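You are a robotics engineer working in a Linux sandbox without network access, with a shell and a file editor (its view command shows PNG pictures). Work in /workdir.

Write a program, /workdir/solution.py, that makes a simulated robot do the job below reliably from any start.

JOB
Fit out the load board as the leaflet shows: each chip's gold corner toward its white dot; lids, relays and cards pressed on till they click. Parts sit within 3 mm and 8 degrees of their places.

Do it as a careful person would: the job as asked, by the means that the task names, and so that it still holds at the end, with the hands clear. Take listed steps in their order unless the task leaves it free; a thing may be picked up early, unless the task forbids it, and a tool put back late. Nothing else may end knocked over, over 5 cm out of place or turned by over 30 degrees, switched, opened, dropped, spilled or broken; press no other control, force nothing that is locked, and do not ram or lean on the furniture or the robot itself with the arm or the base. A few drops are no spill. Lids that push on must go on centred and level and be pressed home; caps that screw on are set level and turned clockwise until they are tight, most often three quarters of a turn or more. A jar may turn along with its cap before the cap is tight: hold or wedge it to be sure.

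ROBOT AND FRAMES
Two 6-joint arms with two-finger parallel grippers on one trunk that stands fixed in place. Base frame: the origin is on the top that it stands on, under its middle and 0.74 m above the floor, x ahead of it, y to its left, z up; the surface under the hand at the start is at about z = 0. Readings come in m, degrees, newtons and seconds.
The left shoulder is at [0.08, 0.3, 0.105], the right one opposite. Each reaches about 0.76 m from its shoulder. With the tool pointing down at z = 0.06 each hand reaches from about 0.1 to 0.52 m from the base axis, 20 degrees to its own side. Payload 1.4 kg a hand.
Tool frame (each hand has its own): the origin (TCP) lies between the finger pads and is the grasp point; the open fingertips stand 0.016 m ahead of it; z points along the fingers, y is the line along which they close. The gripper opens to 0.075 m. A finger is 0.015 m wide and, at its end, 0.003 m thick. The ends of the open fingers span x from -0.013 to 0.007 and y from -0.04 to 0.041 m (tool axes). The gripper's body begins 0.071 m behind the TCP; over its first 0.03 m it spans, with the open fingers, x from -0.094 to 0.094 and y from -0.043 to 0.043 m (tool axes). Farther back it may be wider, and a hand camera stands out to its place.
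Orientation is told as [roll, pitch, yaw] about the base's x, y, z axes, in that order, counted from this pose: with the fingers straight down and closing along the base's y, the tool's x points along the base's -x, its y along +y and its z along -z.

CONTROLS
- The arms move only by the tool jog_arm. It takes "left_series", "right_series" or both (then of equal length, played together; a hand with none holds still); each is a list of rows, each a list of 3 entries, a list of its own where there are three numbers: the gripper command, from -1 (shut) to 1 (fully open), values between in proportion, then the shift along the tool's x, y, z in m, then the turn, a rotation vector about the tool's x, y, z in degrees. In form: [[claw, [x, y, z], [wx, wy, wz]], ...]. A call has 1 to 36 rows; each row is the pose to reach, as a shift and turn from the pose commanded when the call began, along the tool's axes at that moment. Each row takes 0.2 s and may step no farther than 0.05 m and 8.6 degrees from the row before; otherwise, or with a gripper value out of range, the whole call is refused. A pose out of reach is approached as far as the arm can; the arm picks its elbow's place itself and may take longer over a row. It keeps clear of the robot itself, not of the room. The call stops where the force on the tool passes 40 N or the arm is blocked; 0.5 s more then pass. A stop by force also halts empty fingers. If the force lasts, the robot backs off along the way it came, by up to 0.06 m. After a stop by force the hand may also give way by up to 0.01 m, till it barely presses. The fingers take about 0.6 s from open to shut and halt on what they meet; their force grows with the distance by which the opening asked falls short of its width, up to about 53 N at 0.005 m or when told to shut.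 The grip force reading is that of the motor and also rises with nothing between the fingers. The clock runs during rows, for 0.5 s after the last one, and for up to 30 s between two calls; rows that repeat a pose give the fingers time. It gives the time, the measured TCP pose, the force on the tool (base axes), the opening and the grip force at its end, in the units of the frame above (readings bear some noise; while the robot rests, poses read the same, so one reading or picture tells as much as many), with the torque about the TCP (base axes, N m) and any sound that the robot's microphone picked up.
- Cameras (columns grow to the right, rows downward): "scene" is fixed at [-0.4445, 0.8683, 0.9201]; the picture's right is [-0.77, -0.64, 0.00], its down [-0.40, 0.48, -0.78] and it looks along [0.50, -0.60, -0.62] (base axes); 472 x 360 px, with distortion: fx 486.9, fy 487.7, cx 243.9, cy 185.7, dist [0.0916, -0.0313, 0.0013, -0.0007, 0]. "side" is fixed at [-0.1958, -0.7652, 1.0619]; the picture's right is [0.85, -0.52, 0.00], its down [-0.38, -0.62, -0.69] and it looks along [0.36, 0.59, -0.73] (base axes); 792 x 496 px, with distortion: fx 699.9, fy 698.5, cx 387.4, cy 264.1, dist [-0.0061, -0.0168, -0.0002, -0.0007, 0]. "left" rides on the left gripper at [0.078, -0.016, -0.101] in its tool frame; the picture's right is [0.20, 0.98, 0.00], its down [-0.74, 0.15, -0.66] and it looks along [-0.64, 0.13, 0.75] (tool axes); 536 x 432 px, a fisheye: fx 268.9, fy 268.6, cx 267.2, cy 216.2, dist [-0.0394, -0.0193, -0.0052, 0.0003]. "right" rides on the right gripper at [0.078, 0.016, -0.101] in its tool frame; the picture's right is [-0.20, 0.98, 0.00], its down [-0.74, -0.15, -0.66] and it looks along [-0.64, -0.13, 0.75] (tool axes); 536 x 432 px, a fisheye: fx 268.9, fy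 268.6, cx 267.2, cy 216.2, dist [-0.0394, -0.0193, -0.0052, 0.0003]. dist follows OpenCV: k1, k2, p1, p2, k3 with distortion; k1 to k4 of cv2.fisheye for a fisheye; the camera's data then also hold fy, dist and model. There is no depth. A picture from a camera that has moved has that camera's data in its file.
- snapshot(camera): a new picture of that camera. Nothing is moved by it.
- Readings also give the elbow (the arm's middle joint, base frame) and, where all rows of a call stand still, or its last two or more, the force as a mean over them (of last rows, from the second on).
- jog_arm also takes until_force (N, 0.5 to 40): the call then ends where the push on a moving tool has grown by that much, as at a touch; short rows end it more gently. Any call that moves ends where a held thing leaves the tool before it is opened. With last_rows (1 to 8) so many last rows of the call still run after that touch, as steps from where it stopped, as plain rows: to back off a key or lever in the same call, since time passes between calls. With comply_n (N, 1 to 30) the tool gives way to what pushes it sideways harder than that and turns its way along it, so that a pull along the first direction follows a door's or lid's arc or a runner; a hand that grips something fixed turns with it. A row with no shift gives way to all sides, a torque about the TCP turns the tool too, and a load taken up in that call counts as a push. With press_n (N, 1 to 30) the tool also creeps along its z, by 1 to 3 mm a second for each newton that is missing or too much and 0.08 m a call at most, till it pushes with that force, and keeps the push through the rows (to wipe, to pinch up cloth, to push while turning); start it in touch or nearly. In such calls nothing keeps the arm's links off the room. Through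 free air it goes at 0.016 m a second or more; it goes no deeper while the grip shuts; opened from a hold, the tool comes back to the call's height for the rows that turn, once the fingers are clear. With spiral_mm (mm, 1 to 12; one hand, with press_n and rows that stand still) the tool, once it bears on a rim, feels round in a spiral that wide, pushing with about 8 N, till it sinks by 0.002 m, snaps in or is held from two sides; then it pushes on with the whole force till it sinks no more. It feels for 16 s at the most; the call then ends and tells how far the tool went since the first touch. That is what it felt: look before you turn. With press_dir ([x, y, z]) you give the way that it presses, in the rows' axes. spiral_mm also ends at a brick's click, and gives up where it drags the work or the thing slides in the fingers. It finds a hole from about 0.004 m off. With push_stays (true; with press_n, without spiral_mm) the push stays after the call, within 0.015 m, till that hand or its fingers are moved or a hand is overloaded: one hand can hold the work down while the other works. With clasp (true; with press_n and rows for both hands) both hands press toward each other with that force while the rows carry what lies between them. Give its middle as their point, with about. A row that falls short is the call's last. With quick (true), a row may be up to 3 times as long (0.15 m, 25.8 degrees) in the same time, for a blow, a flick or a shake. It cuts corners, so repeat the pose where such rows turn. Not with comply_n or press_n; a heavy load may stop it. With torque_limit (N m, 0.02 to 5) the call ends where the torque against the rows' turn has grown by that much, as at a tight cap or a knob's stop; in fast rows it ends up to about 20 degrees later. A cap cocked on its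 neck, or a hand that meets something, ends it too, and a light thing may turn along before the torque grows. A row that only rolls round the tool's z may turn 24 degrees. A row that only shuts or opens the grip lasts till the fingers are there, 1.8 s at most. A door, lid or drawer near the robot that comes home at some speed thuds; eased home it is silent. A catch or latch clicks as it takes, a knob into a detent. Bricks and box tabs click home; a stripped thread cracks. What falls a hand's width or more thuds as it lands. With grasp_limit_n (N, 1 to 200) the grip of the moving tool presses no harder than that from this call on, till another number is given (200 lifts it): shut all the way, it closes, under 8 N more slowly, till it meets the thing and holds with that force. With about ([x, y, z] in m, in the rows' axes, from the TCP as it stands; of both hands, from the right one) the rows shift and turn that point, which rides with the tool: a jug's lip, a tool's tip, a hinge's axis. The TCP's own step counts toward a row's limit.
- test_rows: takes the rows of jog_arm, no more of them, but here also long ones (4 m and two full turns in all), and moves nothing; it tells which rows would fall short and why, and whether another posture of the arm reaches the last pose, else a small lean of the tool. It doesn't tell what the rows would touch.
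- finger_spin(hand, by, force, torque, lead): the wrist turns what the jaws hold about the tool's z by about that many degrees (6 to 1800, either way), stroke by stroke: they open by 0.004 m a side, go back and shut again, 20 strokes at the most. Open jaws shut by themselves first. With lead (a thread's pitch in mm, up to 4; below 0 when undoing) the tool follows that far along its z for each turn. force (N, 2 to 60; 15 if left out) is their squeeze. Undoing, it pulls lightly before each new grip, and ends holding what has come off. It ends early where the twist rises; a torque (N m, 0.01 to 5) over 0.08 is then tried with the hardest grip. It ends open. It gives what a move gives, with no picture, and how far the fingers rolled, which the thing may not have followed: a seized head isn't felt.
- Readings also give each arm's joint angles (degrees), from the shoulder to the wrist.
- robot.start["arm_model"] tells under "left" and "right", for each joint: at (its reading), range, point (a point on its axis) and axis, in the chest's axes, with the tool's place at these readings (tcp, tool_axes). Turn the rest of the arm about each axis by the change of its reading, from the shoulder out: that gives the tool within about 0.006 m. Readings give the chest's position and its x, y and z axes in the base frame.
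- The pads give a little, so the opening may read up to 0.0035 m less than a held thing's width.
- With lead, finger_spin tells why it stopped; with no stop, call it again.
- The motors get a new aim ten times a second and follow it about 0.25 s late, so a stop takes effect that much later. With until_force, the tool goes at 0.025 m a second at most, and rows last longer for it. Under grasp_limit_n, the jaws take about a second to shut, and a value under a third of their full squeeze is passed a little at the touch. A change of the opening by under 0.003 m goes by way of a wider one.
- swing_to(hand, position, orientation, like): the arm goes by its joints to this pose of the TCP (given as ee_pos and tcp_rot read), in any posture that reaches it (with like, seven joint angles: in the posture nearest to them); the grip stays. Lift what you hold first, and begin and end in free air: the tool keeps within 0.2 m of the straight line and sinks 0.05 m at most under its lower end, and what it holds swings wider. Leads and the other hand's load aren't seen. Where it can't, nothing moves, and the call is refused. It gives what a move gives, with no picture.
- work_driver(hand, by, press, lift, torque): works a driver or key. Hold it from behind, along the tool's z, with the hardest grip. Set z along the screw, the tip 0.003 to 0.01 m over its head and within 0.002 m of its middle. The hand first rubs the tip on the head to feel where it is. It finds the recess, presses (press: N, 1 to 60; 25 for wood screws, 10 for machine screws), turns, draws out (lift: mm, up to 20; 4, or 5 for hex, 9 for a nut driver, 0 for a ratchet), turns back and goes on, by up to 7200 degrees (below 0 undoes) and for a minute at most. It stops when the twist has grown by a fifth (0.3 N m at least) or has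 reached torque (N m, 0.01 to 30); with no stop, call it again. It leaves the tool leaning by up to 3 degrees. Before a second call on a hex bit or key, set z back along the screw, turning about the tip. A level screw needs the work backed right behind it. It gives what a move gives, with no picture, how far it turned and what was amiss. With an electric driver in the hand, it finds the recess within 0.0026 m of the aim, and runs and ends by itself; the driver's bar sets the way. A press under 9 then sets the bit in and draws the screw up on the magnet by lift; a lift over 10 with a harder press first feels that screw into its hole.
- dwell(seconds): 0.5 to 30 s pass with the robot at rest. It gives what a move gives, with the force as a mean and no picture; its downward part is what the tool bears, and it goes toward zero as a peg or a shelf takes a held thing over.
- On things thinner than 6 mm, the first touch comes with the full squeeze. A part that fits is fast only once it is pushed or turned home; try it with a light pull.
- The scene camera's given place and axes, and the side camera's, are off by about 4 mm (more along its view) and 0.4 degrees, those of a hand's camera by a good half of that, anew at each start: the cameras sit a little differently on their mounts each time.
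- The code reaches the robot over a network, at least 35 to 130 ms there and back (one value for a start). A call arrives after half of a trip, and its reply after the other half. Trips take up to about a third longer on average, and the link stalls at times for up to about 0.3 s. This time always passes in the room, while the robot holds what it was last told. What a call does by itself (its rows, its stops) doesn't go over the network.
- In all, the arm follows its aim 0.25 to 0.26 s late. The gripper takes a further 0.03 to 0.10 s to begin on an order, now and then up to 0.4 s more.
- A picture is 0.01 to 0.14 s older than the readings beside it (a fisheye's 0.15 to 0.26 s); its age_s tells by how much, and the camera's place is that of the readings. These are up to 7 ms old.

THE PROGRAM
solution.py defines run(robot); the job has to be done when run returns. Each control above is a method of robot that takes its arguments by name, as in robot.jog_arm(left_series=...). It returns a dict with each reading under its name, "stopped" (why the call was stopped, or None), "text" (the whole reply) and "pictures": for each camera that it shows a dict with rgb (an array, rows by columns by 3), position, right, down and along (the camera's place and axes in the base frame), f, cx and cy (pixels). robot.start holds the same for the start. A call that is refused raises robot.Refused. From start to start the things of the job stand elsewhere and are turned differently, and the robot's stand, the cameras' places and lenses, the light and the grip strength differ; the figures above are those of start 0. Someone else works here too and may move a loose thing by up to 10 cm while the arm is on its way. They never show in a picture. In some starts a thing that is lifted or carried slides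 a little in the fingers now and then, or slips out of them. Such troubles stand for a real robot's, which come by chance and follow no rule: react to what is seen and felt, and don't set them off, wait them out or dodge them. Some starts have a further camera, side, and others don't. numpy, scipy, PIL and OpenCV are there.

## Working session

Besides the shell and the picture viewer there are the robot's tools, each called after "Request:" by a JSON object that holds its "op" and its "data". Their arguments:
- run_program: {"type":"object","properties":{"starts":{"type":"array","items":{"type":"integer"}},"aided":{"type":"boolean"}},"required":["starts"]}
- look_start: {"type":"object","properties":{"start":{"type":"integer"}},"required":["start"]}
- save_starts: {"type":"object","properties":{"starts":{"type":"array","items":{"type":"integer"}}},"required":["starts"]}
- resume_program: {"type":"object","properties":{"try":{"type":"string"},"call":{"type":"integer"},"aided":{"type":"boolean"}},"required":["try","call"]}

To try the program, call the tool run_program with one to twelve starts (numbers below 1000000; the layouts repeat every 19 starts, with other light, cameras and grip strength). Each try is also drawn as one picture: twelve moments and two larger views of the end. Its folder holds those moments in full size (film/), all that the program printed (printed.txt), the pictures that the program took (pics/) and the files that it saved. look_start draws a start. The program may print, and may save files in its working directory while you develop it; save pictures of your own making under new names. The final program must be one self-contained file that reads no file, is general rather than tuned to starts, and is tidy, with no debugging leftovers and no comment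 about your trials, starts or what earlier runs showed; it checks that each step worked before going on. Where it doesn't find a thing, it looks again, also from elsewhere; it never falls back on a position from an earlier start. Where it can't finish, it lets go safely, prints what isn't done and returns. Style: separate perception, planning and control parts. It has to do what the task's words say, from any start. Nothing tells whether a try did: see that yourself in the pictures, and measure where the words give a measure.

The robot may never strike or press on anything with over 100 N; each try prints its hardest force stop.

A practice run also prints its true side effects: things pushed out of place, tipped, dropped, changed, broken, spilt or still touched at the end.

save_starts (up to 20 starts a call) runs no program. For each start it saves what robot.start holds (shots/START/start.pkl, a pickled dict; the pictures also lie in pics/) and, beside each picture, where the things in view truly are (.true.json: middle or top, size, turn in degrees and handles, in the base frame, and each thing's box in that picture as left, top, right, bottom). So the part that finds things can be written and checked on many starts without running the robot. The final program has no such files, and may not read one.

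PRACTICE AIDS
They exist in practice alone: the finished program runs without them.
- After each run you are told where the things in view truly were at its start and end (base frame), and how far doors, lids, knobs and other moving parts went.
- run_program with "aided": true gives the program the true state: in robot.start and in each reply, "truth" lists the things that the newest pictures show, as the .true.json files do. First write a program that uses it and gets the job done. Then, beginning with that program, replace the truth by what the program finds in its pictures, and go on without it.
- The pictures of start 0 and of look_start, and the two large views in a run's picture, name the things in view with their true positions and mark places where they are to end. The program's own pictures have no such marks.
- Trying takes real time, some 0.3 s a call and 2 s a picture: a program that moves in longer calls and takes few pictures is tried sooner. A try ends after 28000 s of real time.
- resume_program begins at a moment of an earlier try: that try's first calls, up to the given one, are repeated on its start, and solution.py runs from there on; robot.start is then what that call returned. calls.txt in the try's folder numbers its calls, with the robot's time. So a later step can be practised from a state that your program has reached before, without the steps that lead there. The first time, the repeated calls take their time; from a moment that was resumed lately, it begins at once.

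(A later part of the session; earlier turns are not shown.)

```bash
cd /workdir; cat src/i_motion.py src/j_grasps.py src/k_arm.py
```

```text
from h_terrain import *


# ======================================================================================================================
# Planning: collision checks and ways through free air
# ======================================================================================================================

FINGER_LEVELS = np.array([16, 13, 10, 6, 2, -4, -12, -20, -30, -40, -50, -60, -70.0])
FINGER_BACKS = np.interp(-FINGER_LEVELS, (-16, -11.7, 25, 55, 70), (-8.5, -10.5, -42, -92, -94))
FINGER_THICKNESSES = np.interp(-FINGER_LEVELS, (-16, 12, 49, 70), (3, 7.6, 23, 26))
FINGER_SKIN = np.array([(x, y, z) for z, back, thickness in zip(FINGER_LEVELS, FINGER_BACKS, FINGER_THICKNESSES)
                        for x in np.linspace(back, 6.5, 6 if z > 0 else 9) for y in (0.8, thickness)])
BODY_SKIN = np.vstack([lattice(np.linspace(-94, 8, 7), np.linspace(-43, 43, 6), (-71, -100)),
                       lattice((-76, -44, -12), (-32, 0, 32), (-125, -150))])
CAMERA_AXES = np.array([(-0.2, 0.98, 0), (-0.74, -0.15, -0.66), (-0.64, -0.13, 0.75)])
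CAMERA_SKIN = np.vstack([(78, 16, -101) + lattice((-18, 0, 18), (-18, 0, 18), (0, -30)) @ CAMERA_AXES,
                         lattice((25, 50), (-5, 25), (-120,))])
CAMERA_MIDDLE, CAMERA_RADIUS = np.array([84, 20.6, -131.6]), 17.0
BALL = unit(np.vstack([np.eye(3), -np.eye(3), lattice((-1, 1), (-1, 1), (-1, 1))]))

TRAVEL_HEIGHT = 38.0

# The room that the robot keeps free round its own parts.
ARM_FOOT, LINK_RADIUS = np.array([42.0, 112, 60]), 48.5
POST_AXIS, POST_RADIUS, POST_FOOT_RADIUS = np.array([(36.0, 0, 10), (-113, 0, 400)]), 26.0, 40.0


def finger_skin(opening):
    return np.vstack([finger_points(FINGER_SKIN, side, opening) for side in (-1, 1)])


def arm_skin(hand, joints):
    """Points on the wrist's motors and the forearm."""
    _, elbow, forearm_end, wrist = arm_points(hand, joints)
    outward = (turn_z(joints[0]) @ turn_y(sum(joints[1:4]) - 180))[:3, 0]
    middles = np.array([wrist, wrist + 55 * outward, forearm_end, (forearm_end + elbow) / 2])
    return (middles[:, None] + 42 * BALL).reshape(-1, 3)


def distance_to_segment(points, start, end):
    share = np.clip((points - start) @ (end - start) / np.sum((end - start) ** 2), 0, 1)
    return norm(points - start - share[:, None] * (end - start))


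def robot_clearance(hand, joints, points):
    """How far points that ride with the tool, the camera and the forearm keep from the rest of the robot."""
    tool, chain = forward_kinematics(hand, joints), arm_points(hand, joints)
    balls = apply(tool, np.vstack([points, CAMERA_MIDDLE * (1, -SIDES[hand], 1)]))
    radii = np.r_[np.zeros(len(points)), CAMERA_RADIUS]
    base, other = arm_base(hand), arm_base(hand) * (1, -1, 1)
    gaps = [distance_to_segment(balls, *chain[:2]) - radii - LINK_RADIUS]
    gaps += [(abs(balls - middle * (1, 1, 0)) - ARM_FOOT).max(1) - radii for middle in (base, other)]
    balls, radii = np.vstack([balls, chain[1:], chain[1:3].mean(0)]), np.r_[radii, [36] * 4]
    gaps += [distance_to_segment(balls, *POST_AXIS) - radii - POST_RADIUS,
             distance_to_segment(balls, other * (1, 1, 0), other * (1, 1, 4)) - radii - LINK_RADIUS - 12,
             np.hypot(np.maximum(0, norm(balls[:, :2]) - POST_FOOT_RADIUS),
                      np.maximum(0, balls[:, 2] - POST_FOOT_HEIGHT)) - radii - 15]
    return min(gap.min() for gap in gaps)


class Space:
    """Tells where one hand may go."""

    def __init__(self, hand, calibration, terrain):
        self.hand, self.calibration, self.terrain = hand, calibration, terrain

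    def joints(self, tool):
        return self.calibration.joints(self.hand, tool)

    def tool(self, joints):
        return self.calibration.tool(self.hand, joints)

    def bulk_clearance(self, joints, tool, opening):
        """The room left round everything but the fingers' ends."""
        fingers = finger_skin(opening)
        bulk = np.vstack([BODY_SKIN, CAMERA_SKIN * (1, -SIDES[self.hand], 1), fingers[fingers[:, 2] < -25]])
        return min(self.terrain.clearance(apply(tool, bulk), 5) - 3,
                   self.terrain.clearance(arm_skin(self.hand, joints), 12) - 3,
                   robot_clearance(self.hand, joints, np.vstack([BODY_SKIN, fingers])))

    def travel_clearance(self, joints, opening, load):
        tool = self.tool(joints)
        ends = apply(tool, np.vstack([finger_skin(opening), load]))
        return min(self.bulk_clearance(joints, tool, opening) - 5, self.terrain.clearance(ends, 12) - 12,
                   ends[:, 2].min() - TRAVEL_HEIGHT)

    def raised(self, joints, height, radius=np.inf):
        """A posture like this one with the TCP that high, and the wrist no farther out than the radius."""
        tool = forward_kinematics(self.hand, joints)
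        outward = turn_z(joints[0])[:3, 0]
        excess = max(0, (arm_points(self.hand, joints)[3] - arm_base(self.hand)) @ outward - radius)
        for pull in np.arange(excess, excess + 200, 10):
            higher = inverse_kinematics(self.hand, shift(z=max(0, height - tool[2, 3])) @ pose(position=-pull * outward) @ tool)
            if higher[2] > JOINT_LOW[2] + 6:
                break
        return np.clip(higher, JOINT_LOW, JOINT_HIGH)

    def route(self, start, goal, opening, load=np.zeros((0, 3))):
        """The postures along the lowest clear way between two postures, or along the clearest if none is clear."""
        slack = [min(0, self.travel_clearance(joints, opening, load)) for joints in (start, goal)]
        ends = [forward_kinematics(self.hand, joints)[:3, 3] for joints in (start, goal)]
        best, best_clearance = None, -np.inf
        for height, radius in [(0, np.inf), *lattice((85, 105, 130, 160, 200), (np.inf, 330, 250))]:
            corners = [start, self.raised(start, height, radius), self.raised(goal, height, radius), goal]
            way = postures_between(self.hand, corners)
            clearance = np.inf
            for joints in way:
                spot = forward_kinematics(self.hand, joints)[:3, 3]
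                allowance = min([0] + [room - 1 for room, end in zip(slack, ends) if norm((spot - end)[:2]) < 14])
                clearance = min(clearance, self.travel_clearance(joints, opening, load) - allowance)
                if clearance <= best_clearance:
                    break
            if clearance > best_clearance:
                best, best_clearance = way, clearance
            if clearance >= 0:
                break
        return best, best_clearance


def postures_between(hand, corners, step=22.0, turn=6.5):
    """Straight runs of the joints from corner to corner, cut into small steps."""
    way = []
    for start, end in zip(corners, corners[1:]):
        tools = [forward_kinematics(hand, start + share * (end - start)) for share in np.linspace(0, 1, 7)]
        length = max(max(norm(a[:3, 3] - b[:3, 3]) / step, angle_between(a, b) / turn) for a, b in zip(tools, tools[1:]))
        way += [start + share * (end - start) for share in np.linspace(0, 1, int(np.ceil(6 * length - 1e-3)) + 1)[1:]]
    return way or [corners[-1]]


def parked_joints(hand):
    return np.array([55.0 * SIDES[hand], -5, 103, 60, 0, 0])


def viewpoints(hand):
    """Postures from which a hand's camera overlooks the table."""
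    for swing, (shoulder, elbow, pitch), roll, spin in itertools.product(
            range(-100, 101, 20), ((-18, 107, 80), (-15, 92, 78), (2, 92, 80), (5, 76, 76), (22, 72, 78)),
            (-20, 0, 20), (-75, -35, 0, 35, 75)):
        yield np.array([swing, shoulder, elbow, pitch, roll, spin], float)
from i_motion import *


# ======================================================================================================================
# Planning: grips, and moves of parts
# ======================================================================================================================

PAD_POINTS = lattice(np.arange(-8, 6), [0], np.arange(1.5, 16))
PAD_MIDDLE = np.array([-2.5, 0, 10.0])
GRIP_SLIDES = lattice(np.arange(-6, 6.1, 1.5), [0], np.arange(-7, 7.1, 0.75))
TIP_CLEARANCE, LEAST_OVERLAP, STEEPEST = 1.2, 30, 56
RELEASE_GAP, LIFT = 6.0, 24.0
LEAST_GRIP_COST, GOOD_PLAN, DETOUR_COST = 0.35, 1.5, 1.5

# frame: the tool's pose in the part's frame.
Grip = namedtuple("Grip", "frame hold")
Move = namedtuple("Move", "cost hand grip opening goal")


def lean_of(tool):
    """The angle between the fingers and straight down."""
    return np.degrees(np.arccos(np.clip(-tool[2, 2], -1, 1)))


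def centred_grips(kind):
    """The grips with the pads on the middles of two faces, at all tilts about the line of closing."""
    return [Grip(shift(z=(hold.bottom + hold.top) / 2) @ turn_z(hold.heading + flip) @ turn_y(tilt) @ pose(TOOL_DOWN)
                 @ pose(position=-PAD_MIDDLE), hold)
            for hold in kind.holds for flip in (0, 180) for tilt in np.arange(-180, 180, 7.5)]


def look_pose(tool):
    """Where the hand waits over a part to look at it."""
    return shift(z=18) @ tool @ shift(z=-32)


def rise_over(terrain, kind, place):
    """How far a part has to be lifted to be clear of all that is round it."""
    return LIFT - 8 - min(0, terrain.clearance(apply(place, kind.shape.outline()), 12))


def posture_cost(space, tools, opening):
    """The strain of taking these tool poses, or infinity if one is out of reach or the hand's bulk is in the way."""
    cost = 0.0
    for tool in tools:
        joints = space.joints(tool)
        margin = min(joint_margin(joints), joints[2] - JOINT_LOW[2] - 5)
        room = space.bulk_clearance(joints, tool, opening) if margin > 1.5 else -1
        if room < 0:
            return np.inf
        cost = max(cost, max(0, 12 - margin) / 8 + max(0, 10 - room) / 10 + max(0, 45 - joints[2]) / 50)
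    return cost


def finger_room(terrain, tool, openings, margins):
    """For each slide of the grip, the widest of the margins that the fingers' ends keep from things, or zero."""
    skin = np.vstack([finger_skin(opening) for opening in openings])
    points = apply(tool, skin[skin[:, 2] > -25] + GRIP_SLIDES[:, None])
    return np.max([margin * (terrain.clearance(points, margin) >= TIP_CLEARANCE) for margin in margins], 0)


def overlap_cost(grip):
    """For each slide of the grip, how poorly the pads cover the faces."""
    hold = grip.hold
    points = apply(turn_z(-hold.heading) @ grip.frame, PAD_POINTS + GRIP_SLIDES[:, None])[..., [0, 2]]
    points -= (0, (hold.bottom + hold.top) / 2)
    half = np.array([hold.length, hold.top - hold.bottom]) / 2
    covered = np.clip(half + 0.5 - abs(points), 0, 1).prod(-1)
    area = covered.sum(1)
    off_centre = abs((points * covered[..., None]).sum(1) / (area[:, None] + 1e-6)) @ (0.12, 0.06)
    overhang = np.maximum(0, -points[..., 1].min(1) - half[1] + TIP_CLEARANCE)
    return np.where(area < LEAST_OVERLAP, np.inf, 60 / (area + 1e-6) + off_centre + 0.25 * overhang)


class Stance:
    """A pose at which a part is taken or set down, and how hard it is to get there with each grip."""

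    def __init__(self, planner, place, taking):
        self.planner, self.pose, self.taking = planner, place, taking
        self.rise = rise_over(planner.terrain, planner.kind, place)
        leans = np.array([lean_of(place @ grip.frame) for grip in planner.grips])
        self.lean_costs = np.where(leans < STEEPEST, (leans / (45 if taking else 28)) ** 2, np.inf)
        self.strains = {}

    def strain(self, hand, number):
        if (hand, number) not in self.strains:
            grip = self.planner.grips[number]
            tool = shift(z=2) @ self.pose @ grip.frame
            tools = [tool, shift(z=self.rise + 2) @ tool] + [look_pose(tool)] * self.taking
            self.strains[hand, number] = posture_cost(self.planner.spaces[hand], tools, grip.hold.width + 12)
        return self.strains[hand, number]


class Planner:
    """Finds how to take one part where it lies and bring it somewhere else."""

    def __init__(self, spaces, kind):
        self.spaces, self.kind = spaces, kind
        self.terrain = next(iter(spaces.values())).terrain
        self.grips = centred_grips(kind)

    def fitted(self, hand, grip, start, goal):
        """Slides a grip to where it holds best while the fingers have room at both ends of the move."""
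        width, best = grip.hold.width, Move(np.inf, hand, grip, 0, goal)
        room = finger_room(self.terrain, goal @ grip.frame, (width, width + RELEASE_GAP), (1, 2, 3))
        costs = grip.hold.cost + overlap_cost(grip) + np.array([np.inf, 0.5, 0.2, 0])[room]
        for gap, gap_cost in ((16, 0), (10, 0.3), (6, 0.8)):
            if costs.min() + gap_cost < best.cost:
                room = finger_room(self.terrain, start @ grip.frame, (width + 2, width + gap), (1, 2, 3))
                total = costs + gap_cost + np.array([np.inf, 1.2, 0.4, 0])[room]
                if total.min() < best.cost:
                    slid = grip._replace(frame=grip.frame @ pose(position=GRIP_SLIDES[total.argmin()]))
                    best = Move(total.min(), hand, slid, width + gap, goal)
        return best

    def best_move(self, start, goals, limit=np.inf):
        """The cheapest move under the limit from one stance to any of the others, or None."""
        best = None
        for bound, number, index in sorted((cost, number, index) for index, goal in enumerate(goals)
                                           for number, cost in enumerate(start.lean_costs + goal.lean_costs)):
            if bound + LEAST_GRIP_COST >= limit:
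                break
            goal = goals[index]
            strain, hand = min((goal.strain(hand, number) + start.strain(hand, number)
                                if goal.strain(hand, number) < limit else np.inf, hand) for hand in self.spaces)
            if bound + strain + LEAST_GRIP_COST < limit:
                move = self.fitted(hand, self.grips[number], start.pose, goal.pose)
                if bound + strain + move.cost < limit:
                    limit = bound + strain + move.cost
                    best = move._replace(cost=limit)
        return best

    def stages(self, spot):
        """The poses in which the part may be set down on the way."""
        for lie, heading in itertools.product(self.kind.lies[:3], range(0, 360, 45)):
            if heading < 360 / self.kind.symmetry or abs(lie[2, 2]) < 0.99:
                yield resting(self.kind, turn_z(heading) @ lie, *spot[:2])

    def plan(self, place, seat, spots):
        """The next move of a part, into its seat or to a free spot on the way there, and whether it is the last."""
        start = Stance(self, place, True)
        seats = [Stance(self, seat @ twin, False) for twin in twins(self.kind)[:2]]
        best, final = self.best_move(start, seats), True
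        limit, patience = best.cost - DETOUR_COST if best else np.inf, 4
        for spot in spots:
            if limit < GOOD_PLAN or not patience:
                break
            for stage in self.stages(spot):
                onward = self.best_move(Stance(self, stage, True), seats, limit - LEAST_GRIP_COST / 2)
                there = onward and self.best_move(start, [Stance(self, stage, False)], 2 * (limit - onward.cost))
                if there:
                    best, final, limit = there, False, onward.cost + there.cost / 2
            patience -= best is not None
        return best, final
from j_grasps import *


# ======================================================================================================================
# Control: one arm
# ======================================================================================================================

JOINT_STIFFNESS = np.array([80, 80, 80, 10, 10, 10]) * 1000 * np.radians(1) ** 2
JOINT_FRICTION = np.array([0.2, 0.5, 0.38, 0.22, 0.32, 0.34])
JOINT_PLAY = np.array([0.1, 0, 0, 0, 0, 0])


class Stopped(Exception):
    """A move ended early."""


def read_tool(reply, hand):
    rotation = Rotation.from_euler("xyz", reply[hand + "_tcp_rot"], degrees=True).as_matrix() @ TOOL_DOWN
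    return pose(rotation, 1000 * np.array(reply[hand + "_ee_pos"]))


def read_mount(reply, hand):
    picture = reply["pictures"][hand]
    axes = Rotation.from_matrix(np.array([picture["right"], picture["down"], picture["along"]]).T).as_matrix()
    return invert(read_tool(reply, hand)) @ pose(axes, 1000 * np.array(picture["position"]))


class Lag:
    """By how much each joint trails its command, either way. What is learnt of it holds only close by."""

    def __init__(self):
        self.extra = {1: np.zeros(6), -1: np.zeros(6)}

    def expected(self, directions, moves):
        extra = np.where(directions > 0, self.extra[1], self.extra[-1])
        return JOINT_FRICTION * directions + extra * np.exp(-abs(moves) / 2)

    def learn(self, lags, directions, moves):
        for way, extra in self.extra.items():
            extra *= np.exp(-abs(moves) / 2)
            extra += 0.7 * (directions == way) * (np.clip(lags - way * JOINT_FRICTION, -0.6, 0.6) - extra)


class Arm:
    """Moves one arm to true poses, making up for its errors and its friction."""

    def __init__(self, robot, hand, calibration):
        self.robot, self.hand, self.calibration = robot, hand, calibration
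        self.reply, self.lag = robot.start, Lag()
        self.readings = inverse_kinematics(hand, read_tool(robot.start, hand))
        self.command, self.swing_side = None, 0.0
        self.opening_asked, self.table_colour, self.sounds = FULL_OPENING, TABLE_RGB, ""

    @property
    def tool(self):
        return self.calibration.tool(self.hand, self.readings, self.swing_side)

    @property
    def joints(self):
        """The readings, with the first joint's play taken out."""
        return self.readings - JOINT_PLAY * self.swing_side

    @property
    def opening(self):
        return 1000 * self.reply[self.hand + "_width"]

    def _take(self, reply):
        readings = inverse_kinematics(self.hand, read_tool(reply, self.hand))
        self.swing_side = np.clip(self.swing_side + (readings[0] - self.readings[0]) / JOINT_PLAY[0], -1, 1)
        self.reply, self.readings = reply, readings
        self.sounds += reply["text"]

    def rest(self):
        """Commands the pose that the arm has, so that the command is known and the arm pushes on nothing."""
        tool = forward_kinematics(self.hand, self.readings)
        orientation = Rotation.from_matrix(tool[:3, :3] @ TOOL_DOWN).as_euler("xyz", degrees=True)
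        self.command = self.readings.copy()
        self._take(self.robot.swing_to(hand=self.hand, position=(tool[:3, 3] / 1000).tolist(),
                                       orientation=orientation.tolist()))

    def send(self, commands, **options):
        """Plays joint commands as rows."""
        if self.command is None:
            self.rest()
        commands = [posture for pair in zip([self.command] + commands, commands)
                    for posture in postures_between(self.hand, pair, 46, 8.2)]
        claw = float(np.clip(2 * self.opening_asked / FULL_OPENING - 1, -1, 1))
        for first in range(0, len(commands), 36):
            back = invert(forward_kinematics(self.hand, self.command))
            twists = [to_twist(back @ forward_kinematics(self.hand, joints)) for joints in commands[first:first + 36]]
            rows = [[claw, (twist[:3] / 1000).tolist(), np.degrees(twist[3:]).tolist()] for twist in twists]
            self._take(self.robot.jog_arm(**{self.hand + "_series": rows}, **options))
            self.command = commands[first:first + 36][-1]
            if self.reply["stopped"] or "out of reach" in self.reply["text"]:
                self.command = None
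                raise Stopped(self.reply["stopped"] or "out of reach")

    def follow(self, way, free=True, **options):
        """Takes the joints through a list of postures, leading each by the lag to be expected."""
        if self.command is None:
            self.rest()
        start, previous, command = self.readings, self.joints, self.command
        commands, directions = [], np.zeros(6)
        for joints in way:
            moving = abs(joints - previous) > 0.04
            directions = np.where(moving, np.sign(joints - previous), directions)
            previous = np.where(moving, joints, previous)
            ahead = joints + JOINT_PLAY * directions + self.lag.expected(directions, joints - start)
            command = np.where(directions != 0, ahead, np.clip(command, joints - JOINT_FRICTION, joints + JOINT_FRICTION))
            commands.append(command)
        self.send(commands + [command], **options)
        self.lag.learn(self.command - self.readings, directions * free, self.readings - start)

    def straight(self, *tools, step=12.0, **options):
        """Moves the tool in straight lines through true poses."""
        way = []
        for start, end in zip((self.tool, *tools), tools):
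            count = int(max(norm(end[:3, 3] - start[:3, 3]) / step, angle_between(start, end) / 5)) + 1
            way += [self.calibration.joints(self.hand, blend(start, end, share)) for share in np.linspace(0, 1, count + 1)[1:]]
        self.follow([np.clip(joints, JOINT_LOW - 1, JOINT_HIGH + 1) for joints in way], **options)

    def settle(self, tool, tolerance, tries=2):
        """Corrects what is left of an error after a move."""
        for _ in range(tries):
            if norm(self.tool[:3, 3] - tool[:3, 3]) > tolerance:
                self.straight(tool)

    def push(self, tool, point, *forces):
        """Commands the soft joints beyond a pose by so much that the tool pushes with these forces at a point."""
        joints = self.calibration.joints(self.hand, tool)
        twists = joint_twists(self.hand, joints)
        commands = [joints + np.r_[force, np.cross(point, force)] @ twists / JOINT_STIFFNESS for force in forces]
        self.send(commands + commands[-1:])

    def set_opening(self, opening, **options):
        self.opening_asked = opening
        if self.command is None:
            self.rest()
        self.send([self.command] * 2, **options)

    def look(self):
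        picture = self.robot.snapshot(camera=self.hand)["pictures"][self.hand]
        view = self.calibration.locate(View(picture, self.hand, self.readings, self.swing_side, self.opening))
        colour = table_colour(view)
        view.table_colour = self.table_colour = self.table_colour if colour is None else colour
        return view
```

```bash
cd /workdir; cat src/l_survey.py src/m_handling.py solution.py dev/harness.py dev/sh.py dev/g1.py dev/g2.py
```

```text
from k_arm import *


# ======================================================================================================================
# Control: the survey of the table
# ======================================================================================================================

BOARD_IN_SIGHT = 665.0


class Unfinished(Exception):
    """The job, or a step of it, cannot be done."""


class Part:
    """A part that has been found."""

    def __init__(self, kind, place):
        self.kind, self.pose = kind, place

    @property
    def middle(self):
        return apply(self.pose, self.kind.shape.middle())


class Cell:
    """Both arms and what is known of the table."""

    def __init__(self, robot):
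        self.calibration = Calibration({hand: read_mount(robot.start, hand) for hand in SIDES})
        self.arms = {hand: Arm(robot, hand, self.calibration) for hand in SIDES}
        self.surroundings, self.heights = Surroundings(), assumed_heights()
        self.tray, self.loose, self.seated = None, [], {}
        self.hands, self.working = list(SIDES), set(SIDES)

    @property
    def board(self):
        return self.calibration.board

    def seated_things(self, board=None):
        return [(step.kind.shape, (self.board if board is None else board) @ step.seat) for step in self.seated.values()]

    def things(self, without=None):
        """The shapes and poses of all that is known to be on the table."""
        things = [(shape, place) for shape, place in ((BOARD, self.board), (TRAY, self.tray)) if place is not None]
        return things + self.seated_things() + [(part.kind.shape, part.pose) for part in self.loose if part is not without]

    def missing(self, kind):
        """How many parts of a kind are neither seated nor known to lie somewhere."""
        return (sum(step.kind is kind and step.name not in self.seated for step in STEPS)
                - sum(part.kind is kind for part in self.loose))

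    def spaces(self, without=None):
        terrain = Terrain(self.heights, self.things(without))
        return {hand: Space(hand, self.calibration, terrain) for hand in SIDES}

    def travel(self, hand, joints, load=np.zeros((0, 3)), without=None):
        """Takes an arm to a posture through free air, after parking the other."""
        spaces = self.spaces(without)
        for other in self.working - {hand}:
            self._travel(spaces[other], parked_joints(other))
        self.working = {hand}
        self._travel(spaces[hand], joints, load)

    def _travel(self, space, joints, load=np.zeros((0, 3))):
        arm = self.arms[space.hand]
        way, clearance = space.route(arm.joints, joints, max(arm.opening, arm.opening_asked), load)
        if clearance < -12:
            raise Stopped("no clear way")
        arm.follow(way)

    def look_from(self, hand, joints):
        self.travel(hand, joints)
        return self.arms[hand].look()

    def park(self):
        for hand in sorted(self.working):
            self._travel(self.spaces()[hand], parked_joints(hand))
        self.working = set()


class Survey:
    """Calibrates the arms on the board and looks over the table."""

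    def __init__(self, cell):
        self.cell, self.calibration = cell, cell.calibration
        self.views, self.sighted, self.traces = [], [], []
        spaces = cell.spaces()
        self.viewpoints = {hand: [joints for joints in viewpoints(hand)
                                  if spaces[hand].travel_clearance(joints, FULL_OPENING, np.zeros((0, 3))) > 5]
                           for hand in SIDES}

    def take(self, hand, joints):
        self.views.append(self.cell.look_from(hand, joints))
        return self.views[-1]

    def relocate(self):
        for view in self.views:
            self.calibration.locate(view)

    def imagined(self, hand, joints):
        """A view as it would be from a posture, without its picture."""
        view = copy.copy(next(view for view in self.views if view.hand == hand))
        view.camera = self.calibration.tool(hand, joints) @ self.calibration.mount(hand)
        view.to_camera = invert(view.camera)
        return view

    def find_board(self):
        for swing in (20, -15, 50):
            for hand, side in SIDES.items():
                self.take(hand, np.array([-side * swing, -15, 92, 78, 0, 0.0]))
            spots = blob_spots(colour_map(self.views, "green", BOARD_TOP), 124, 250, 1, MAP_CELLS[..., 0] < 400)
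            if len(spots) and any(view.shows(spots[0] + flat_offsets(120, 30)).mean() > 0.6 for view in self.views):
                self.calibration.board = shift(*spots[0][:2], BOARD_TOP)
                return
        raise Unfinished("the board was not found")

    def board_share(self, view):
        """How much of the board a view shows from near enough."""
        spots = apply(self.cell.board, lattice(np.linspace(-60, 60, 4), np.linspace(-120, 120, 7), [0]))
        return view.shows(spots).mean() * (norm(view.eye - self.cell.board[:3, 3]) < 470)

    def sight(self, view):
        """Adds a view of the board to the calibration."""
        if view not in self.sighted and self.board_share(self.calibration.locate(view)) > 0.45:
            fit = sight_board(view, self.cell.board, self.calibration.doubt(view))
            if fit is not None:
                self.calibration.add_board(view, fit)
                self.sighted.append(view)

    def calibration_postures(self, hand, count):
        """The postures with the board well in sight that tell most about the arm's errors."""
        options = []
        for joints in self.viewpoints[hand]:
            view = self.imagined(hand, joints)
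            if self.board_share(view) > 0.7:
                camera, twists = self.calibration.camera_jacobian(hand, joints)
                noise = POSE_NOISE * max(1, norm(view.eye - self.cell.board[:3, 3]) / 260) ** 2
                options.append((joints, (adjoint(invert(camera)) @ twists) / noise[:, None]))
        information, chosen = np.diag(ERROR_SPREADS ** -2), []
        for _ in range(min(count, len(options))):
            gains = [np.linalg.slogdet(information + rows.T @ rows)[1] for _, rows in options]
            joints, rows = options.pop(int(np.argmax(gains)))
            information += rows.T @ rows
            chosen.append(joints)
        return chosen

    def covering_postures(self, wanted, count, views):
        """Postures that add most to the sight of the wanted spots in these views, as pairs of hand and joints."""
        def worth(view):
            return view.shows(wanted) * np.clip((340 / norm(wanted - view.eye)) ** 2 - 0.25, 0, 1)

        options = [(hand, joints) for hand in self.cell.hands for joints in self.viewpoints[hand] if joints[4] == 0]
        worths = np.array([worth(self.imagined(*option)) for option in options])
        cover, chosen = sum((worth(view) for view in views), np.zeros(len(wanted))), []
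        while len(chosen) < count:
            gains = (np.exp(-1.5 * cover) * (1 - np.exp(-1.5 * worths))).mean(1)
            if gains.max() < 0.006:
                break
            chosen.append(options[gains.argmax()])
            cover += worths[gains.argmax()]
            worths[gains.argmax()] = 0
        return chosen

    def in_turn(self, hand, postures):
        """The postures in an order that keeps the way short."""
        postures, here = list(postures), self.cell.arms[hand].joints
        while postures:
            here = postures.pop(int(np.argmin([norm((joints - here) * (2, 1, 1, 1, 1, 1)) for joints in postures])))
            yield here

    def calibrate(self):
        cell = self.cell
        cell.hands = [hand for hand in reversed(SIDES) if norm((cell.board[:3, 3] - arm_base(hand))[:2]) < BOARD_IN_SIGHT]
        for hand in cell.hands:
            for joints in self.in_turn(hand, self.calibration_postures(hand, 6)):
                self.sight(self.take(hand, joints))
            own = [view for view in self.views if view.hand == hand]
            self.calibration.add_fingers(hand, fit_fingers(own, self.calibration.mount(hand)))
            self.relocate()
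        cell.hands = [hand for hand in cell.hands if self.calibration.knows(hand)]
        self.views = [view for view in self.views if view.hand in cell.hands]
        if not cell.hands:
            raise Unfinished("the board was not found")

    def overlook(self, wanted, count, views=()):
        """Takes pictures that, with the given ones, show the wanted spots; returns the new ones."""
        chosen, before = self.covering_postures(wanted, count, views), len(self.views)
        for hand in sorted(SIDES, key=lambda hand: hand not in self.cell.working):
            for joints in self.in_turn(hand, [joints for owner, joints in chosen if owner == hand]):
                self.take(hand, joints)
        return self.views[before:]

    def work_area(self):
        spots = lattice(np.arange(10, 620, 25), np.arange(-560, 561, 25) + self.cell.board[1, 3], [0])
        return spots[np.min([norm(spots - arm_base(hand)) for hand in self.cell.hands], 0) < 660]

    def map_surroundings(self):
        """Works out the heights of all that is not one of the known things."""
        cell = self.cell
        self.traces += cell.things()
        cell.surroundings = Surroundings()
        for view in self.views:
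            cell.surroundings.add(view, self.traces)
        cell.heights = cell.surroundings.heights(cell.board)

    def find(self, kind, views, area, thorough=False):
        """Adds the missing parts of a kind that these pictures show to the loose ones."""
        cell = self.cell
        matches = find_parts(kind, views, cell.board, cell.tray, area, cell.missing(kind), cell.things(), thorough)
        cell.loose += [Part(kind, match.pose) for match in matches if match.quality > FAIR_MATCH]

    def run(self):
        cell = self.cell
        self.find_board()
        self.calibrate()
        self.overlook(self.work_area(), 16, self.views)
        for view in self.views:
            self.sight(view)
        self.relocate()
        tray = find_tray(self.views, cell.board)
        cell.tray = tray.pose if tray.quality > FAIR_MATCH else None
        self.map_surroundings()
        for kind in KINDS:
            self.find(kind, self.views, cell.surroundings.open_area())
        self.map_surroundings()
from l_survey import *


# ======================================================================================================================
# Control: taking a part and setting it down
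# ======================================================================================================================

IN_HAND_SPREAD = np.array([1.5, 0.4, 1.5, 0.7, 2.0, 0.7])


class Lost(Exception):
    """A part is not where it was thought to be."""


class Handling:
    """One move of one part by one hand."""

    def __init__(self, cell, part, move):
        self.cell, self.part, self.move, self.kind = cell, part, move, part.kind
        self.arm, self.grip = cell.arms[move.hand], move.grip.frame

    @property
    def held(self):
        """The part's pose while it is in the hand."""
        return self.arm.tool @ invert(self.grip)

    def travel(self, tool, carrying):
        load = apply(invert(self.grip), self.kind.shape.outline()) if carrying else np.zeros((0, 3))
        self.cell.travel(self.move.hand, self.cell.calibration.joints(self.move.hand, tool), load,
                         self.part if carrying else None)

    def approach(self):
        """Looks at the part from close above; tells whether it still lies as planned."""
        self.arm.set_opening(self.move.opening)
        self.travel(look_pose(self.part.pose @ self.grip), False)
        view, before, others = self.arm.look(), self.part.pose, self.cell.things(self.part)
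        match = track(self.kind, [view], before, 12, others)
        match = judge([view], self.kind.shape, self.kind.colour, match.pose, (3, 3, 2.5, 1.2, 1.2, 3), others)
        log(' approach', match.quality, tw(invert(before) @ match.pose))  #D
        show('approach ' + self.kind.name, view, (self.kind.shape, match.pose, others, False))  #D
        if match.quality < FAIR_MATCH:
            raise Lost("it is not there")
        self.part.pose = match.pose
        return True

    def take(self):
        tool = self.part.pose @ self.grip
        rise = rise_over(self.cell.spaces(self.part)[self.move.hand].terrain, self.kind, self.part.pose)
        self.arm.straight(shift(z=14) @ tool, shift(z=1) @ tool)
        log(' down', tw(invert(tool) @ self.arm.tool))  #D
        self.arm.settle(tool, 0.8)
        log(' settled', tw(invert(tool) @ self.arm.tool))  #D
        self.arm.set_opening(0)
        log(' closed', self.arm.opening, tw(invert(tool) @ self.arm.tool))  #D
        self.grip = self.centred(invert(self.part.pose) @ self.arm.tool)
        self.arm.straight(shift(z=rise + 6) @ self.arm.tool)
        log(' lifted', self.arm.opening)  #D

    def centred(self, grip):
        """The grip once the jaws have squared and centred the part."""
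        twist = to_twist(invert(self.move.grip.frame) @ grip)
        return self.move.grip.frame @ from_twist(twist * (1, 0, 1, 0, 1, 0))

    def sight_held(self, view, spread=IN_HAND_SPREAD):
        prior = Prior(self.held, self.arm.tool @ pose(position=PAD_MIDDLE), spread)
        fit = refine([view], self.kind.shape, self.held, prior, held=True)
        log('  held', fit.support, fit.count, tw(invert(prior.frame) @ fit.pose @ invert(self.held) @ prior.frame))  #D
        self.grip = invert(fit.pose) @ self.arm.tool
        return fit

    def sight_seat(self, view, board):
        others = self.cell.seated_things(board) + [(self.kind.shape, self.held)]
        fit = refine([view], BOARD, board, Prior(board, board, (4, 4, 4, 1.5, 1.5, 1.5)), others, reaches=(7, 4, 2.5, 2))
        log('  board', fit.support, fit.count, tw(invert(board) @ fit.pose))  #D
        show('seat ' + self.kind.name, view, (self.kind.shape, self.held, (), True), (BOARD, fit.pose, others, False), z=1.6)  #D
        return fit
import sys;sys.path[:0]=['/workdir/dev']
from harness import *
def plan(cell,step):
    best=None
    for p in [p for p in cell.loose if p.kind is step.kind]:
        sp={h:x for h,x in cell.spaces(p).items() if h in cell.hands}
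        m,fin=Planner(sp,p.kind).plan(p.pose,cell.board@step.seat,[])
        if m and (best is None or m.cost<best[1].cost): best=p,m
    return best
def txt(a): return [l for l in a.reply['text'].split('\n') if not l.startswith(('left_','right_','chest','time')) and 'joints allow' not in l]
def run(robot):
    robot=Proxy(robot);s=restore(robot);cell=s.cell
    for n,step in enumerate(STEPS[10:14]):
        p,m=plan(cell,step);log(step.name,m.hand,m.cost,lean_of(m.goal@m.grip.frame));H=Handling(cell,p,m);a=H.arm;H.approach();H.take()
        seat=invert(cell.board)@m.goal;board=cell.board;up=step.kind.entry-step.seat[2,3]
        H.travel(shift(z=up+12)@board@seat@H.grip,True)
        rel=lambda:tw(invert(board@step.seat)@H.held@invert(seat)@step.seat)
        at=lambda z,x=0,y=0:board@shift(x,y,z)@seat@H.grip
        F=lambda:a.reply[m.hand+'_wrist_force']
        for k,dz in enumerate((3,3)):
            v=a.look();H.sight_held(v);board=H.sight_seat(v,board).pose
            a.straight(at(up+dz));a.settle(at(up+dz),.5,3);log('  now',rel())
        for i,(x,y) in enumerate([(0,0),(1,0),(-1,0),(0,1),(0,-1),(1.6,1.2),(-1.5,1.5),(1.5,-1.5)]):
            a.straight(at(up+2,x,y));a.settle(at(up+2,x,y),.5,2);r0=rel();a.straight(at(up-6,x,y),free=False);log('  peck',r0[:3],rel(),F())
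            if i>4 and rel()[2]>up-2:
                t0=a.reply['time']
                if (i+n)%2:
                    a.straight(*[at(up-8,r*cos(q),r*sin(q)) for q,r in zip(np.arange(0,721,45),[1,2,3,3,3,3,3,3,3,4,4,4,4,4,3,2,0])],free=False);log('   wiggle',rel(),F(),a.reply['time']-t0)
                else:
                    d=a.tool[:3,:3].T@[0,0,-1];a.send([a.command]*2,press_n=5,spiral_mm=3,press_dir=d.tolist());log('   spiral',rel(),a.reply['time']-t0,F(),txt(a));a.command=None
            if 'heard' in a.sounds and 0: pass
            if i<7: a.straight(shift(z=up+2-rel()[2])@a.tool)
        a.straight(at(-3),free=False);log('  in',rel(),F(),txt(a));t=a.tool
        for f in(5,8,11,14,17,20):
            a.push(t,H.held[:3,3],(0,0,-f));log('  f',f,rel(),F(),txt(a))
            if 'snap' in a.reply['text']: break
        a.push(t,H.held[:3,3],(0,0,0));log('  eased',rel());a.set_opening(m.grip.hold.width+6);a.straight(shift(z=up+22)@a.tool)
        cell.loose.remove(p);cell.seated[step.name]=step
        v=a.look();show('done',v,(step.kind.shape,board@seat,(),False));log([(t['centre'],t['yaw'],t['tilt'],t.get('foot_top_z')) for t in robot.truth if step.kind.name in t['name']])
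import os;os.environ['OMP_NUM_THREADS']=os.environ['OPENBLAS_NUM_THREADS']='1'
import sys,time,pickle,io,copyreg,glob;sys.path[:0]=['/workdir/src','/workdir/dev']
import importlib
TOP=importlib.import_module(sorted(os.path.basename(f)[:-3] for f in glob.glob('/workdir/src/*.py'))[-1]);globals().update({k:v for k,v in vars(TOP).items() if not k.startswith('__')})
np.set_printoptions(precision=2,suppress=True,linewidth=170)
NAMED={**{'K'+k.name:k for k in KINDS},**{'S'+k.name:k.shape for k in KINDS},**{'T'+s.name:s for s in STEPS},'board':BOARD,'tray':TRAY}
IDS={id(v):k for k,v in NAMED.items()}
class Proxy:
    def __init__(s,robot): s.r=robot;s.start=robot.start;s.Refused=robot.Refused;s.n=0;s.last=robot.start;s.truth=[];s.time=robot.start['time']
    def __getattr__(s,name):
        f=getattr(s.r,name)
        def g(**k):
            s.n+=1;s.last=f(**k);s.time=s.last.get('time',s.time)
            if 'truth' in s.last and name=='snapshot': s.truth=s.last['truth']
            return s.last
        return g
def _mkview(d):
    v=View.__new__(View);v.__dict__.update(d);v.rgb=cv2.imdecode(v.rgb,1);v.locate(v.tool,invert(v.tool)@v.camera);return v
class P(pickle.Pickler):
    def persistent_id(s,o): return 'robot' if isinstance(o,Proxy) else IDS.get(id(o))
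    def reducer_override(s,o):
        if isinstance(o,View):
            d=dict(o.__dict__);d['rgb']=cv2.imencode('.png',o.rgb)[1];d['zones']=None;return _mkview,(d,)
        if isinstance(o,Surroundings):
            import zlib;return _mksu,(zlib.compress(pickle.dumps(o.__dict__),1),)
        return NotImplemented
def _mksu(b):
    import zlib;o=Surroundings.__new__(Surroundings);o.__dict__.update(pickle.loads(zlib.decompress(b)));return o
def dump(o,name):
    with open(name,'wb') as f: P(f).dump(o)
def load(name,robot=None):
    class U(pickle.Unpickler):
        def persistent_load(s,k): return robot if k=='robot' else NAMED[k]
    return U(open(name,'rb')).load()
def checkpoint(robot,state,tag):
    os.makedirs('/workdir/ck',exist_ok=True);run=os.path.basename(os.getcwd())
    dump(state,f'/workdir/ck/{run}_{tag}@{robot.time}.pkl');log(f'CK {tag} call {robot.n} t {robot.time}')
def restore(robot):
    st=robot.start
    if st['time']<1: return None
    s=os.getcwd().split('start')[-1];fs=sorted(glob.glob(f'/workdir/ck/*_start{s}_*@*.pkl'))[::-1]
    d=[abs(float(f.split('@')[1][:-4])-st['time']) for f in fs];f=fs[int(np.argmin(d))]
    log('restored',os.path.basename(f),round(min(d),2));return load(f,robot)
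def log(*a):
    with open('log.txt','a') as f: print(*[round(x,2) if isinstance(x,float) else x for x in a],file=f)
def show(name,view,*things,z=2.0,box=500,at=None):
    """overlay picture; things = (shape,pose,others,held)"""
    c=view.project(apply(things[0][1],things[0][0].middle()) if at is None else at)
    A=np.array([[z,0,box/2-z*c[0]],[0,z,box/2-z*c[1]]]);im=cv2.warpAffine(view.rgb[:,:,::-1].copy(),A,(box,box),flags=cv2.INTER_CUBIC);im=(255*(im/255.)**.7).astype(np.uint8)
    for S,T,others,held in things:
        pts=visible_edges(view,S,T,others,held)
        if len(pts[0])>3:
            e=find_edges(view,T,pts,2)
            for q,r in zip(e.pixels,abs(e.offsets).min(1)): cv2.circle(im,tuple(np.round((A@[*q,1])*8).astype(int)),6,((255,255,0) if held else (0,255,0)) if r<.7 else (0,0,255),-1,cv2.LINE_AA,3)
    im=np.ascontiguousarray(im);cv2.putText(im,name,(5,18),0,.55,(0,255,255));show.n+=1;cv2.imwrite('s%03d_%s.jpg'%(show.n,name.replace(' ','_')),im,[1,88])
show.n=0
import builtins;builtins.log=log;builtins.show=show;builtins.tw=lambda T:tw(T)
def tw(T): return to_twist(T)/TWIST_UNITS
import sys,glob,cv2;sys.path[:0]=['/workdir/dev']
from viz import sheet
# usage: sh.py run pattern [cols] [scale] [from] [to]
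a=sys.argv;fs=sorted(sum([glob.glob(f'/workdir/runs/{a[1]}*/s*{p}*.jpg') for p in a[2].split(',')],[]));sc=float(a[4]) if len(a)>4 else .8
fs=fs[int(a[5]) if len(a)>5 else 0:int(a[6]) if len(a)>6 else None][:24]
sheet([cv2.resize(cv2.imread(f),None,fx=sc,fy=sc,interpolation=cv2.INTER_AREA) for f in fs],int(a[3]) if len(a)>3 else 3,'sv');print(len(fs))
from f5 import *
KN={k.name:k for k in KINDS}
def world(s):
    vs,ex=load_views(f'sv/{s}.pkl');cal=ex['cal'];su,known=pickle.load(open(f'sv/su{s}.pkl','rb'));tr,found=pickle.load(open(f'sv/found{s}.pkl','rb'))
    c=Cell.__new__(Cell);c.calibration=cal;c.surroundings=su;c.heights=su.heights(cal.board);c.tray=tr.pose;c.seated={};c.loose=[Part(KN[n],m.pose) for n,ok,m in found]
    return c,vs
def one(s):
    c,vs=world(s);out=[];t0=time.time()
    for st in STEPS:
        t=time.time();best=None
        for p in [p for p in c.loose if p.kind is st.kind][:1]:
            txt=''
            for hop in range(3):
                sp={h:x for h,x in c.spaces(p).items() if c.calibration.knows(h)}
                m,fin=Planner(sp,p.kind).plan(p.pose,c.board@st.seat,free_spots(c.surroundings,next(iter(sp.values())).terrain,c.board,12))
                if m is None: txt+=' NONE@%d,%d'%tuple(p.middle[:2]);break
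                txt+=' %s%.1f(%d/%d,g%d)'%(m.hand[0],m.cost,lean_of(p.pose@m.grip.frame),lean_of(m.goal@m.grip.frame),m.opening-m.grip.hold.width)
                p.pose=m.goal
                if fin: break
            c.loose.remove(p);c.seated[st.name]=st
            out.append(st.kind.name.split()[-1][:3]+txt+('[%ds]'%(time.time()-t) if time.time()-t>3 else ''))
    print(s,'board',c.board[:2,3].round(),round(time.time()-t0),'s:',' | '.join(out),flush=True)
if __name__=='__main__':
    from multiprocessing import Pool
    Pool(2).map(one,[int(a) for a in sys.argv[1:]] or range(19),1)
from g1 import *
def why(space,tool,opening):
    j=space.joints(tool);m=min(joint_margin(j),j[2]-JOINT_LOW[2]-5)
    if m<=1.5: return 'J%d'%np.argmin(np.minimum(j-JOINT_LOW-[0,0,5,0,0,0],JOINT_HIGH-j))
    f=finger_skin(opening);hp=apply(tool,np.vstack([BODY_SKIN,CAMERA_SKIN*(1,-SIDES[space.hand],1),f[f[:,2]<-25]]));l=arm_skin(space.hand,j)
    a,b,c=space.terrain.clearance(hp,5)-3,space.terrain.clearance(l,12)-3,robot_clearance(space.hand,j,np.vstack([BODY_SKIN,f]))
    return 'ok' if min(a,b,c)>=0 else ('H%d'%a if a<0 else '')+('L%d'%b if b<0 else '')+('R%d'%c if c<0 else '')
def diag(s,x,y):
    c,vs=world(s);p=min(c.loose,key=lambda p:norm(p.middle[:2]-(x,y)));sp=c.spaces(p);P=Planner(sp,p.kind);S=Stance(P,p.pose,True)
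    print('==',s,p.kind.name,p.middle,'zaxis',p.pose[:3,2],'x',p.pose[:3,0],'rise',S.rise)
    for h in sp:
        if norm(p.middle-arm_base(h))>650 or not c.calibration.knows(h): continue
        rows={}
        for n,g in enumerate(P.grips):
            if S.lean_costs[n]<np.inf and g.hold.heading in(0,90):
                t=shift(z=2)@p.pose@g.frame;w=[why(sp[h],u,g.hold.width+12) for u in(t,shift(z=S.rise)@t,look_pose(t))]
                bad=[i for i in range(3) if w[i]!='ok'];r=w[bad[0]]+"'"*bad[0] if bad else 'ok%.1f'%P.fitted(h,g,p.pose,shift(z=200)@p.pose).cost
                rows.setdefault(n//48,[]).append('%d:%s'%(lean_of(t),r))
        for k,r in rows.items(): print(h[0],k,' '.join(r))
    T=P.terrain;X=p.middle+lattice(np.arange(150,-151,-1),np.arange(150,-151,-1),[0]).reshape(301,301,3)
    im=cv2.applyColorMap(np.clip(np.sqrt(T.height(X)/200)*255,0,255).astype(np.uint8),cv2.COLORMAP_JET)
    for q in apply(p.pose,p.kind.shape.outline())-p.middle: cv2.circle(im,(int(150-q[1]),int(150-q[0])),1,(255,255,255))
    cv2.putText(im,str(s),(5,20),0,.6,(255,255,255));v=best_views(vs,p.middle,30,1)[0]
    from models import draw
    return [im,draw(v,p.kind.shape,p.pose,1.5,301)]
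if __name__=='__main__':
    sheet(sum([diag(*map(int,a.split(','))) for a in sys.argv[1:]],[]),4,'sv')
```

View /workdir/start0/pics/000_side.png

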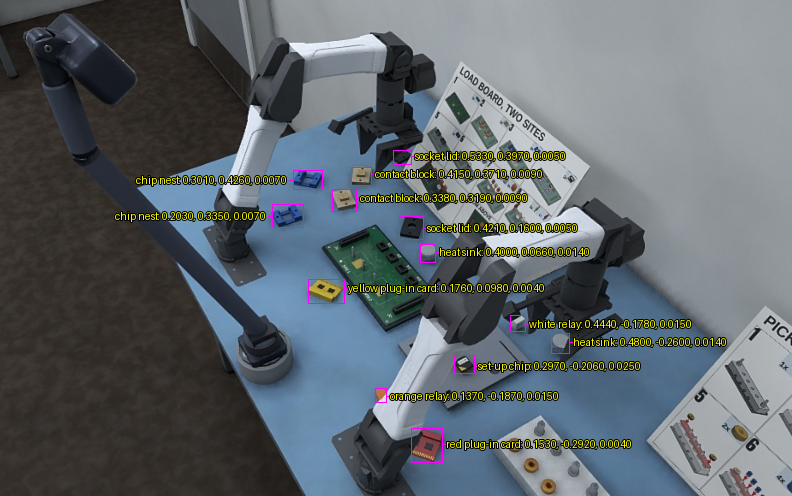

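```bash
cd /workdir; ls runs | tail -20; ls ck; cat dev/exp1.py; ls shots | head -30; cat shots/0/pics/*side*.true.json | head -c 2500
```

```text
011_start12
011_start13
011_start14
011_start15
011_start16
011_start17
011_start18
012_start2
013_start2
014_start0
014_start1
014_start4
014_start9
015_start1
016_start9
017_start9
018_start9
019_start3
020_start0
021_start1
014_start0_survey@109.5.pkl
014_start1_survey@117.5.pkl
014_start4_survey@97.8.pkl
014_start9_survey@123.5.pkl
017_start9_0@165.5.pkl
017_start9_1@197.3.pkl
017_start9_2@226.9.pkl
017_start9_3@293.8.pkl
017_start9_4@325.1.pkl
017_start9_5@356.9.pkl
import sys;sys.path[:0]=['/workdir/dev']
from harness import *
def plan(cell,step):
    best=None
    for p in [p for p in cell.loose if p.kind is step.kind]:
        sp={h:x for h,x in cell.spaces(p).items() if h in cell.hands}
        m,fin=Planner(sp,p.kind).plan(p.pose,cell.board@step.seat,[])
        if m and (best is None or m.cost<best[1].cost): best=p,m
    return best
def txt(a): return [l for l in a.reply['text'].split('\n') if not l.startswith(('left','right','chest','time'))]
def run(robot):
    robot=Proxy(robot);s=restore(robot);cell=s.cell
    for step in STEPS[:14]:
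        if step.name in cell.seated: continue
        r=plan(cell,step)
        if r is None: log('no plan',step.name);continue
        if step.base and step.base not in cell.seated: continue
        p,m=r;log(step.name,m.hand,m.cost,lean_of(m.goal@m.grip.frame));H=Handling(cell,p,m);a=H.arm;H.approach();t=p.pose@H.grip;a.straight(shift(z=14)@t,t);log(a.reply['text']);return
        seat=invert(cell.board)@m.goal;board=cell.board;up=step.kind.entry-step.seat[2,3]
        H.travel(shift(z=up+12)@board@seat@H.grip,True)
        rel=lambda:tw(invert(board@seat)@H.held)
        for k,dz in enumerate((3,3)):
            v=a.look();H.sight_held(v);board=H.sight_seat(v,board).pose
            t=board@shift(z=up+dz)@seat@H.grip;a.straight(t);a.settle(t,.5,3);log('  now',rel())
        a.straight(board@shift(z=up-7)@seat@H.grip,free=False);log('  in',rel(),a.reply[m.hand+'_wrist_force'],txt(a))
        if rel()[2]>up-3:
            d=a.tool[:3,:3].T@[0,0,-1];a.send([a.command]*2,press_n=8,spiral_mm=4,press_dir=d.tolist());log('  spiral',rel(),a.reply['time'],a.reply[m.hand+'_wrist_force'],txt(a));a.command=None
        for dz in(-2,-8)+(-20,-35,-50)*step.kind.clicks:
            a.straight(board@shift(z=dz)@seat@H.grip,free=False);log('  dz',dz,rel(),a.reply[m.hand+'_wrist_force'],txt(a))
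            if 'click' in a.reply['text']: break
        a.straight(board@seat@H.grip,free=False);log('  eased',rel());a.set_opening(m.grip.hold.width+6);a.straight(shift(z=up+22)@a.tool)
        cell.loose.remove(p);cell.seated[step.name]=step
        v=a.look();show('done',v,(step.kind.shape,board@seat,(),False));log([(t['centre'],t['yaw'],t['tilt'],t.get('foot_top_z')) for t in robot.truth if step.kind.name in t['name']])
        checkpoint(robot,s,str(STEPS.index(step)))
0
1
10
11
12
13
14
15
16
17
18
2
3
4
5
6
7
8
9
{"time_s": 0.0, "things": [{"name": "contact block", "centre": [0.338, 0.319, 0.009], "size": [0.056, 0.042, 0.017], "yaw": 77.0, "tilt": 0, "foot_top_z": [0.0, 0.017], "box": [332, 189, 356, 211]}, {"name": "chip nest", "centre": [0.203, 0.335, 0.007], "size": [0.056, 0.042, 0.013], "yaw": 176.0, "tilt": 0, "foot_top_z": [0.0, 0.013], "box": [272, 204, 303, 227]}, {"name": "set-up chip", "centre": [0.297, -0.158, 0.025], "size": [0.027, 0.027, 0.005], "yaw": -90.0, "tilt": 0, "foot_top_z": [0.022, 0.027]}, {"name": "heat sink", "centre": [0.4, 0.066, 0.014], "size": [0.032, 0.032, 0.028], "yaw": -156.0, "tilt": 0, "foot_top_z": [0.0, 0.028], "box": [420, 244, 435, 262]}, {"name": "contact block", "centre": [0.415, 0.371, 0.009], "size": [0.056, 0.042, 0.017], "yaw": -126.0, "tilt": 0, "foot_top_z": [0.0, 0.017], "box": [351, 167, 371, 185]}, {"name": "chip nest", "centre": [0.301, 0.426, 0.007], "size": [0.056, 0.042, 0.013], "yaw": -47.0, "tilt": 0, "foot_top_z": [0.0, 0.013], "box": [293, 170, 322, 189]}, {"name": "set-up chip", "centre": [0.297, -0.206, 0.025], "size": [0.027, 0.027, 0.005], "yaw": 0.0, "tilt": 0, "foot_top_z": [0.022, 0.027], "box": [454, 355, 474, 373]}, {"name": "heat sink", "centre": [0.48, -0.26, 0.014], "size": [0.032, 0.032, 0.028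], "yaw": 57.0, "tilt": 0, "foot_top_z": [0.0, 0.028], "box": [551, 333, 569, 353]}, {"name": "socket lid", "centre": [0.533, 0.397, 0.005], "size": [0.056, 0.042, 0.009], "yaw": 100.0, "tilt": 0, "foot_top_z": [0.0, 0.009], "box": [393, 150, 411, 164]}, {"name": "socket lid", "centre": [0.421, 0.16, 0.005], "size": [0.056, 0.042, 0.009], "yaw": 45.0, "tilt": 0, "foot_top_z": [0.0, 0.009], "box": [399, 216, 423, 239]}, {"name": "orange relay", "centre": [0.397, 0.003, 0.015], "size": [0.021, 0.016, 0.03], "yaw": 2.0, "tilt": 0, "foot_top_z": [0.0, 0.03]}, {"name": "white relay", "centre": [0.444, -0.178, 0.015], "size": [0.021, 0.016, 0.03], "yaw": 2.0, "tilt": 0, "foot_top_z": [0.0, 0.03], "box": [510, 315, 525, 331]}, {"name": "orange relay", "centre": [0.137, -0.187, 0.015], "size": [0.021, 0.016, 0.03], "yaw": -104.0, "tilt": 0, "foot_top_z": [0.0, 0.03], "box": [375, 388, 386, 402]}, {"name": "orange relay", "centre": [0.566, -0.146, 0.015], "size": [0.021, 0.016, 0.03], "yaw": -38.0, "tilt": 0, "foot_top_z": [0.0, 0.03]}, {"name": "red plug-in card", "centre": [0.153, -0.292, 0.004], "size": [0.012, 0.056, 0.047], "yaw": 37.0, "tilt": 82, "foot_top_z": [-0.005, 0.013], "box": [411, 428, 442, 462]}
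```

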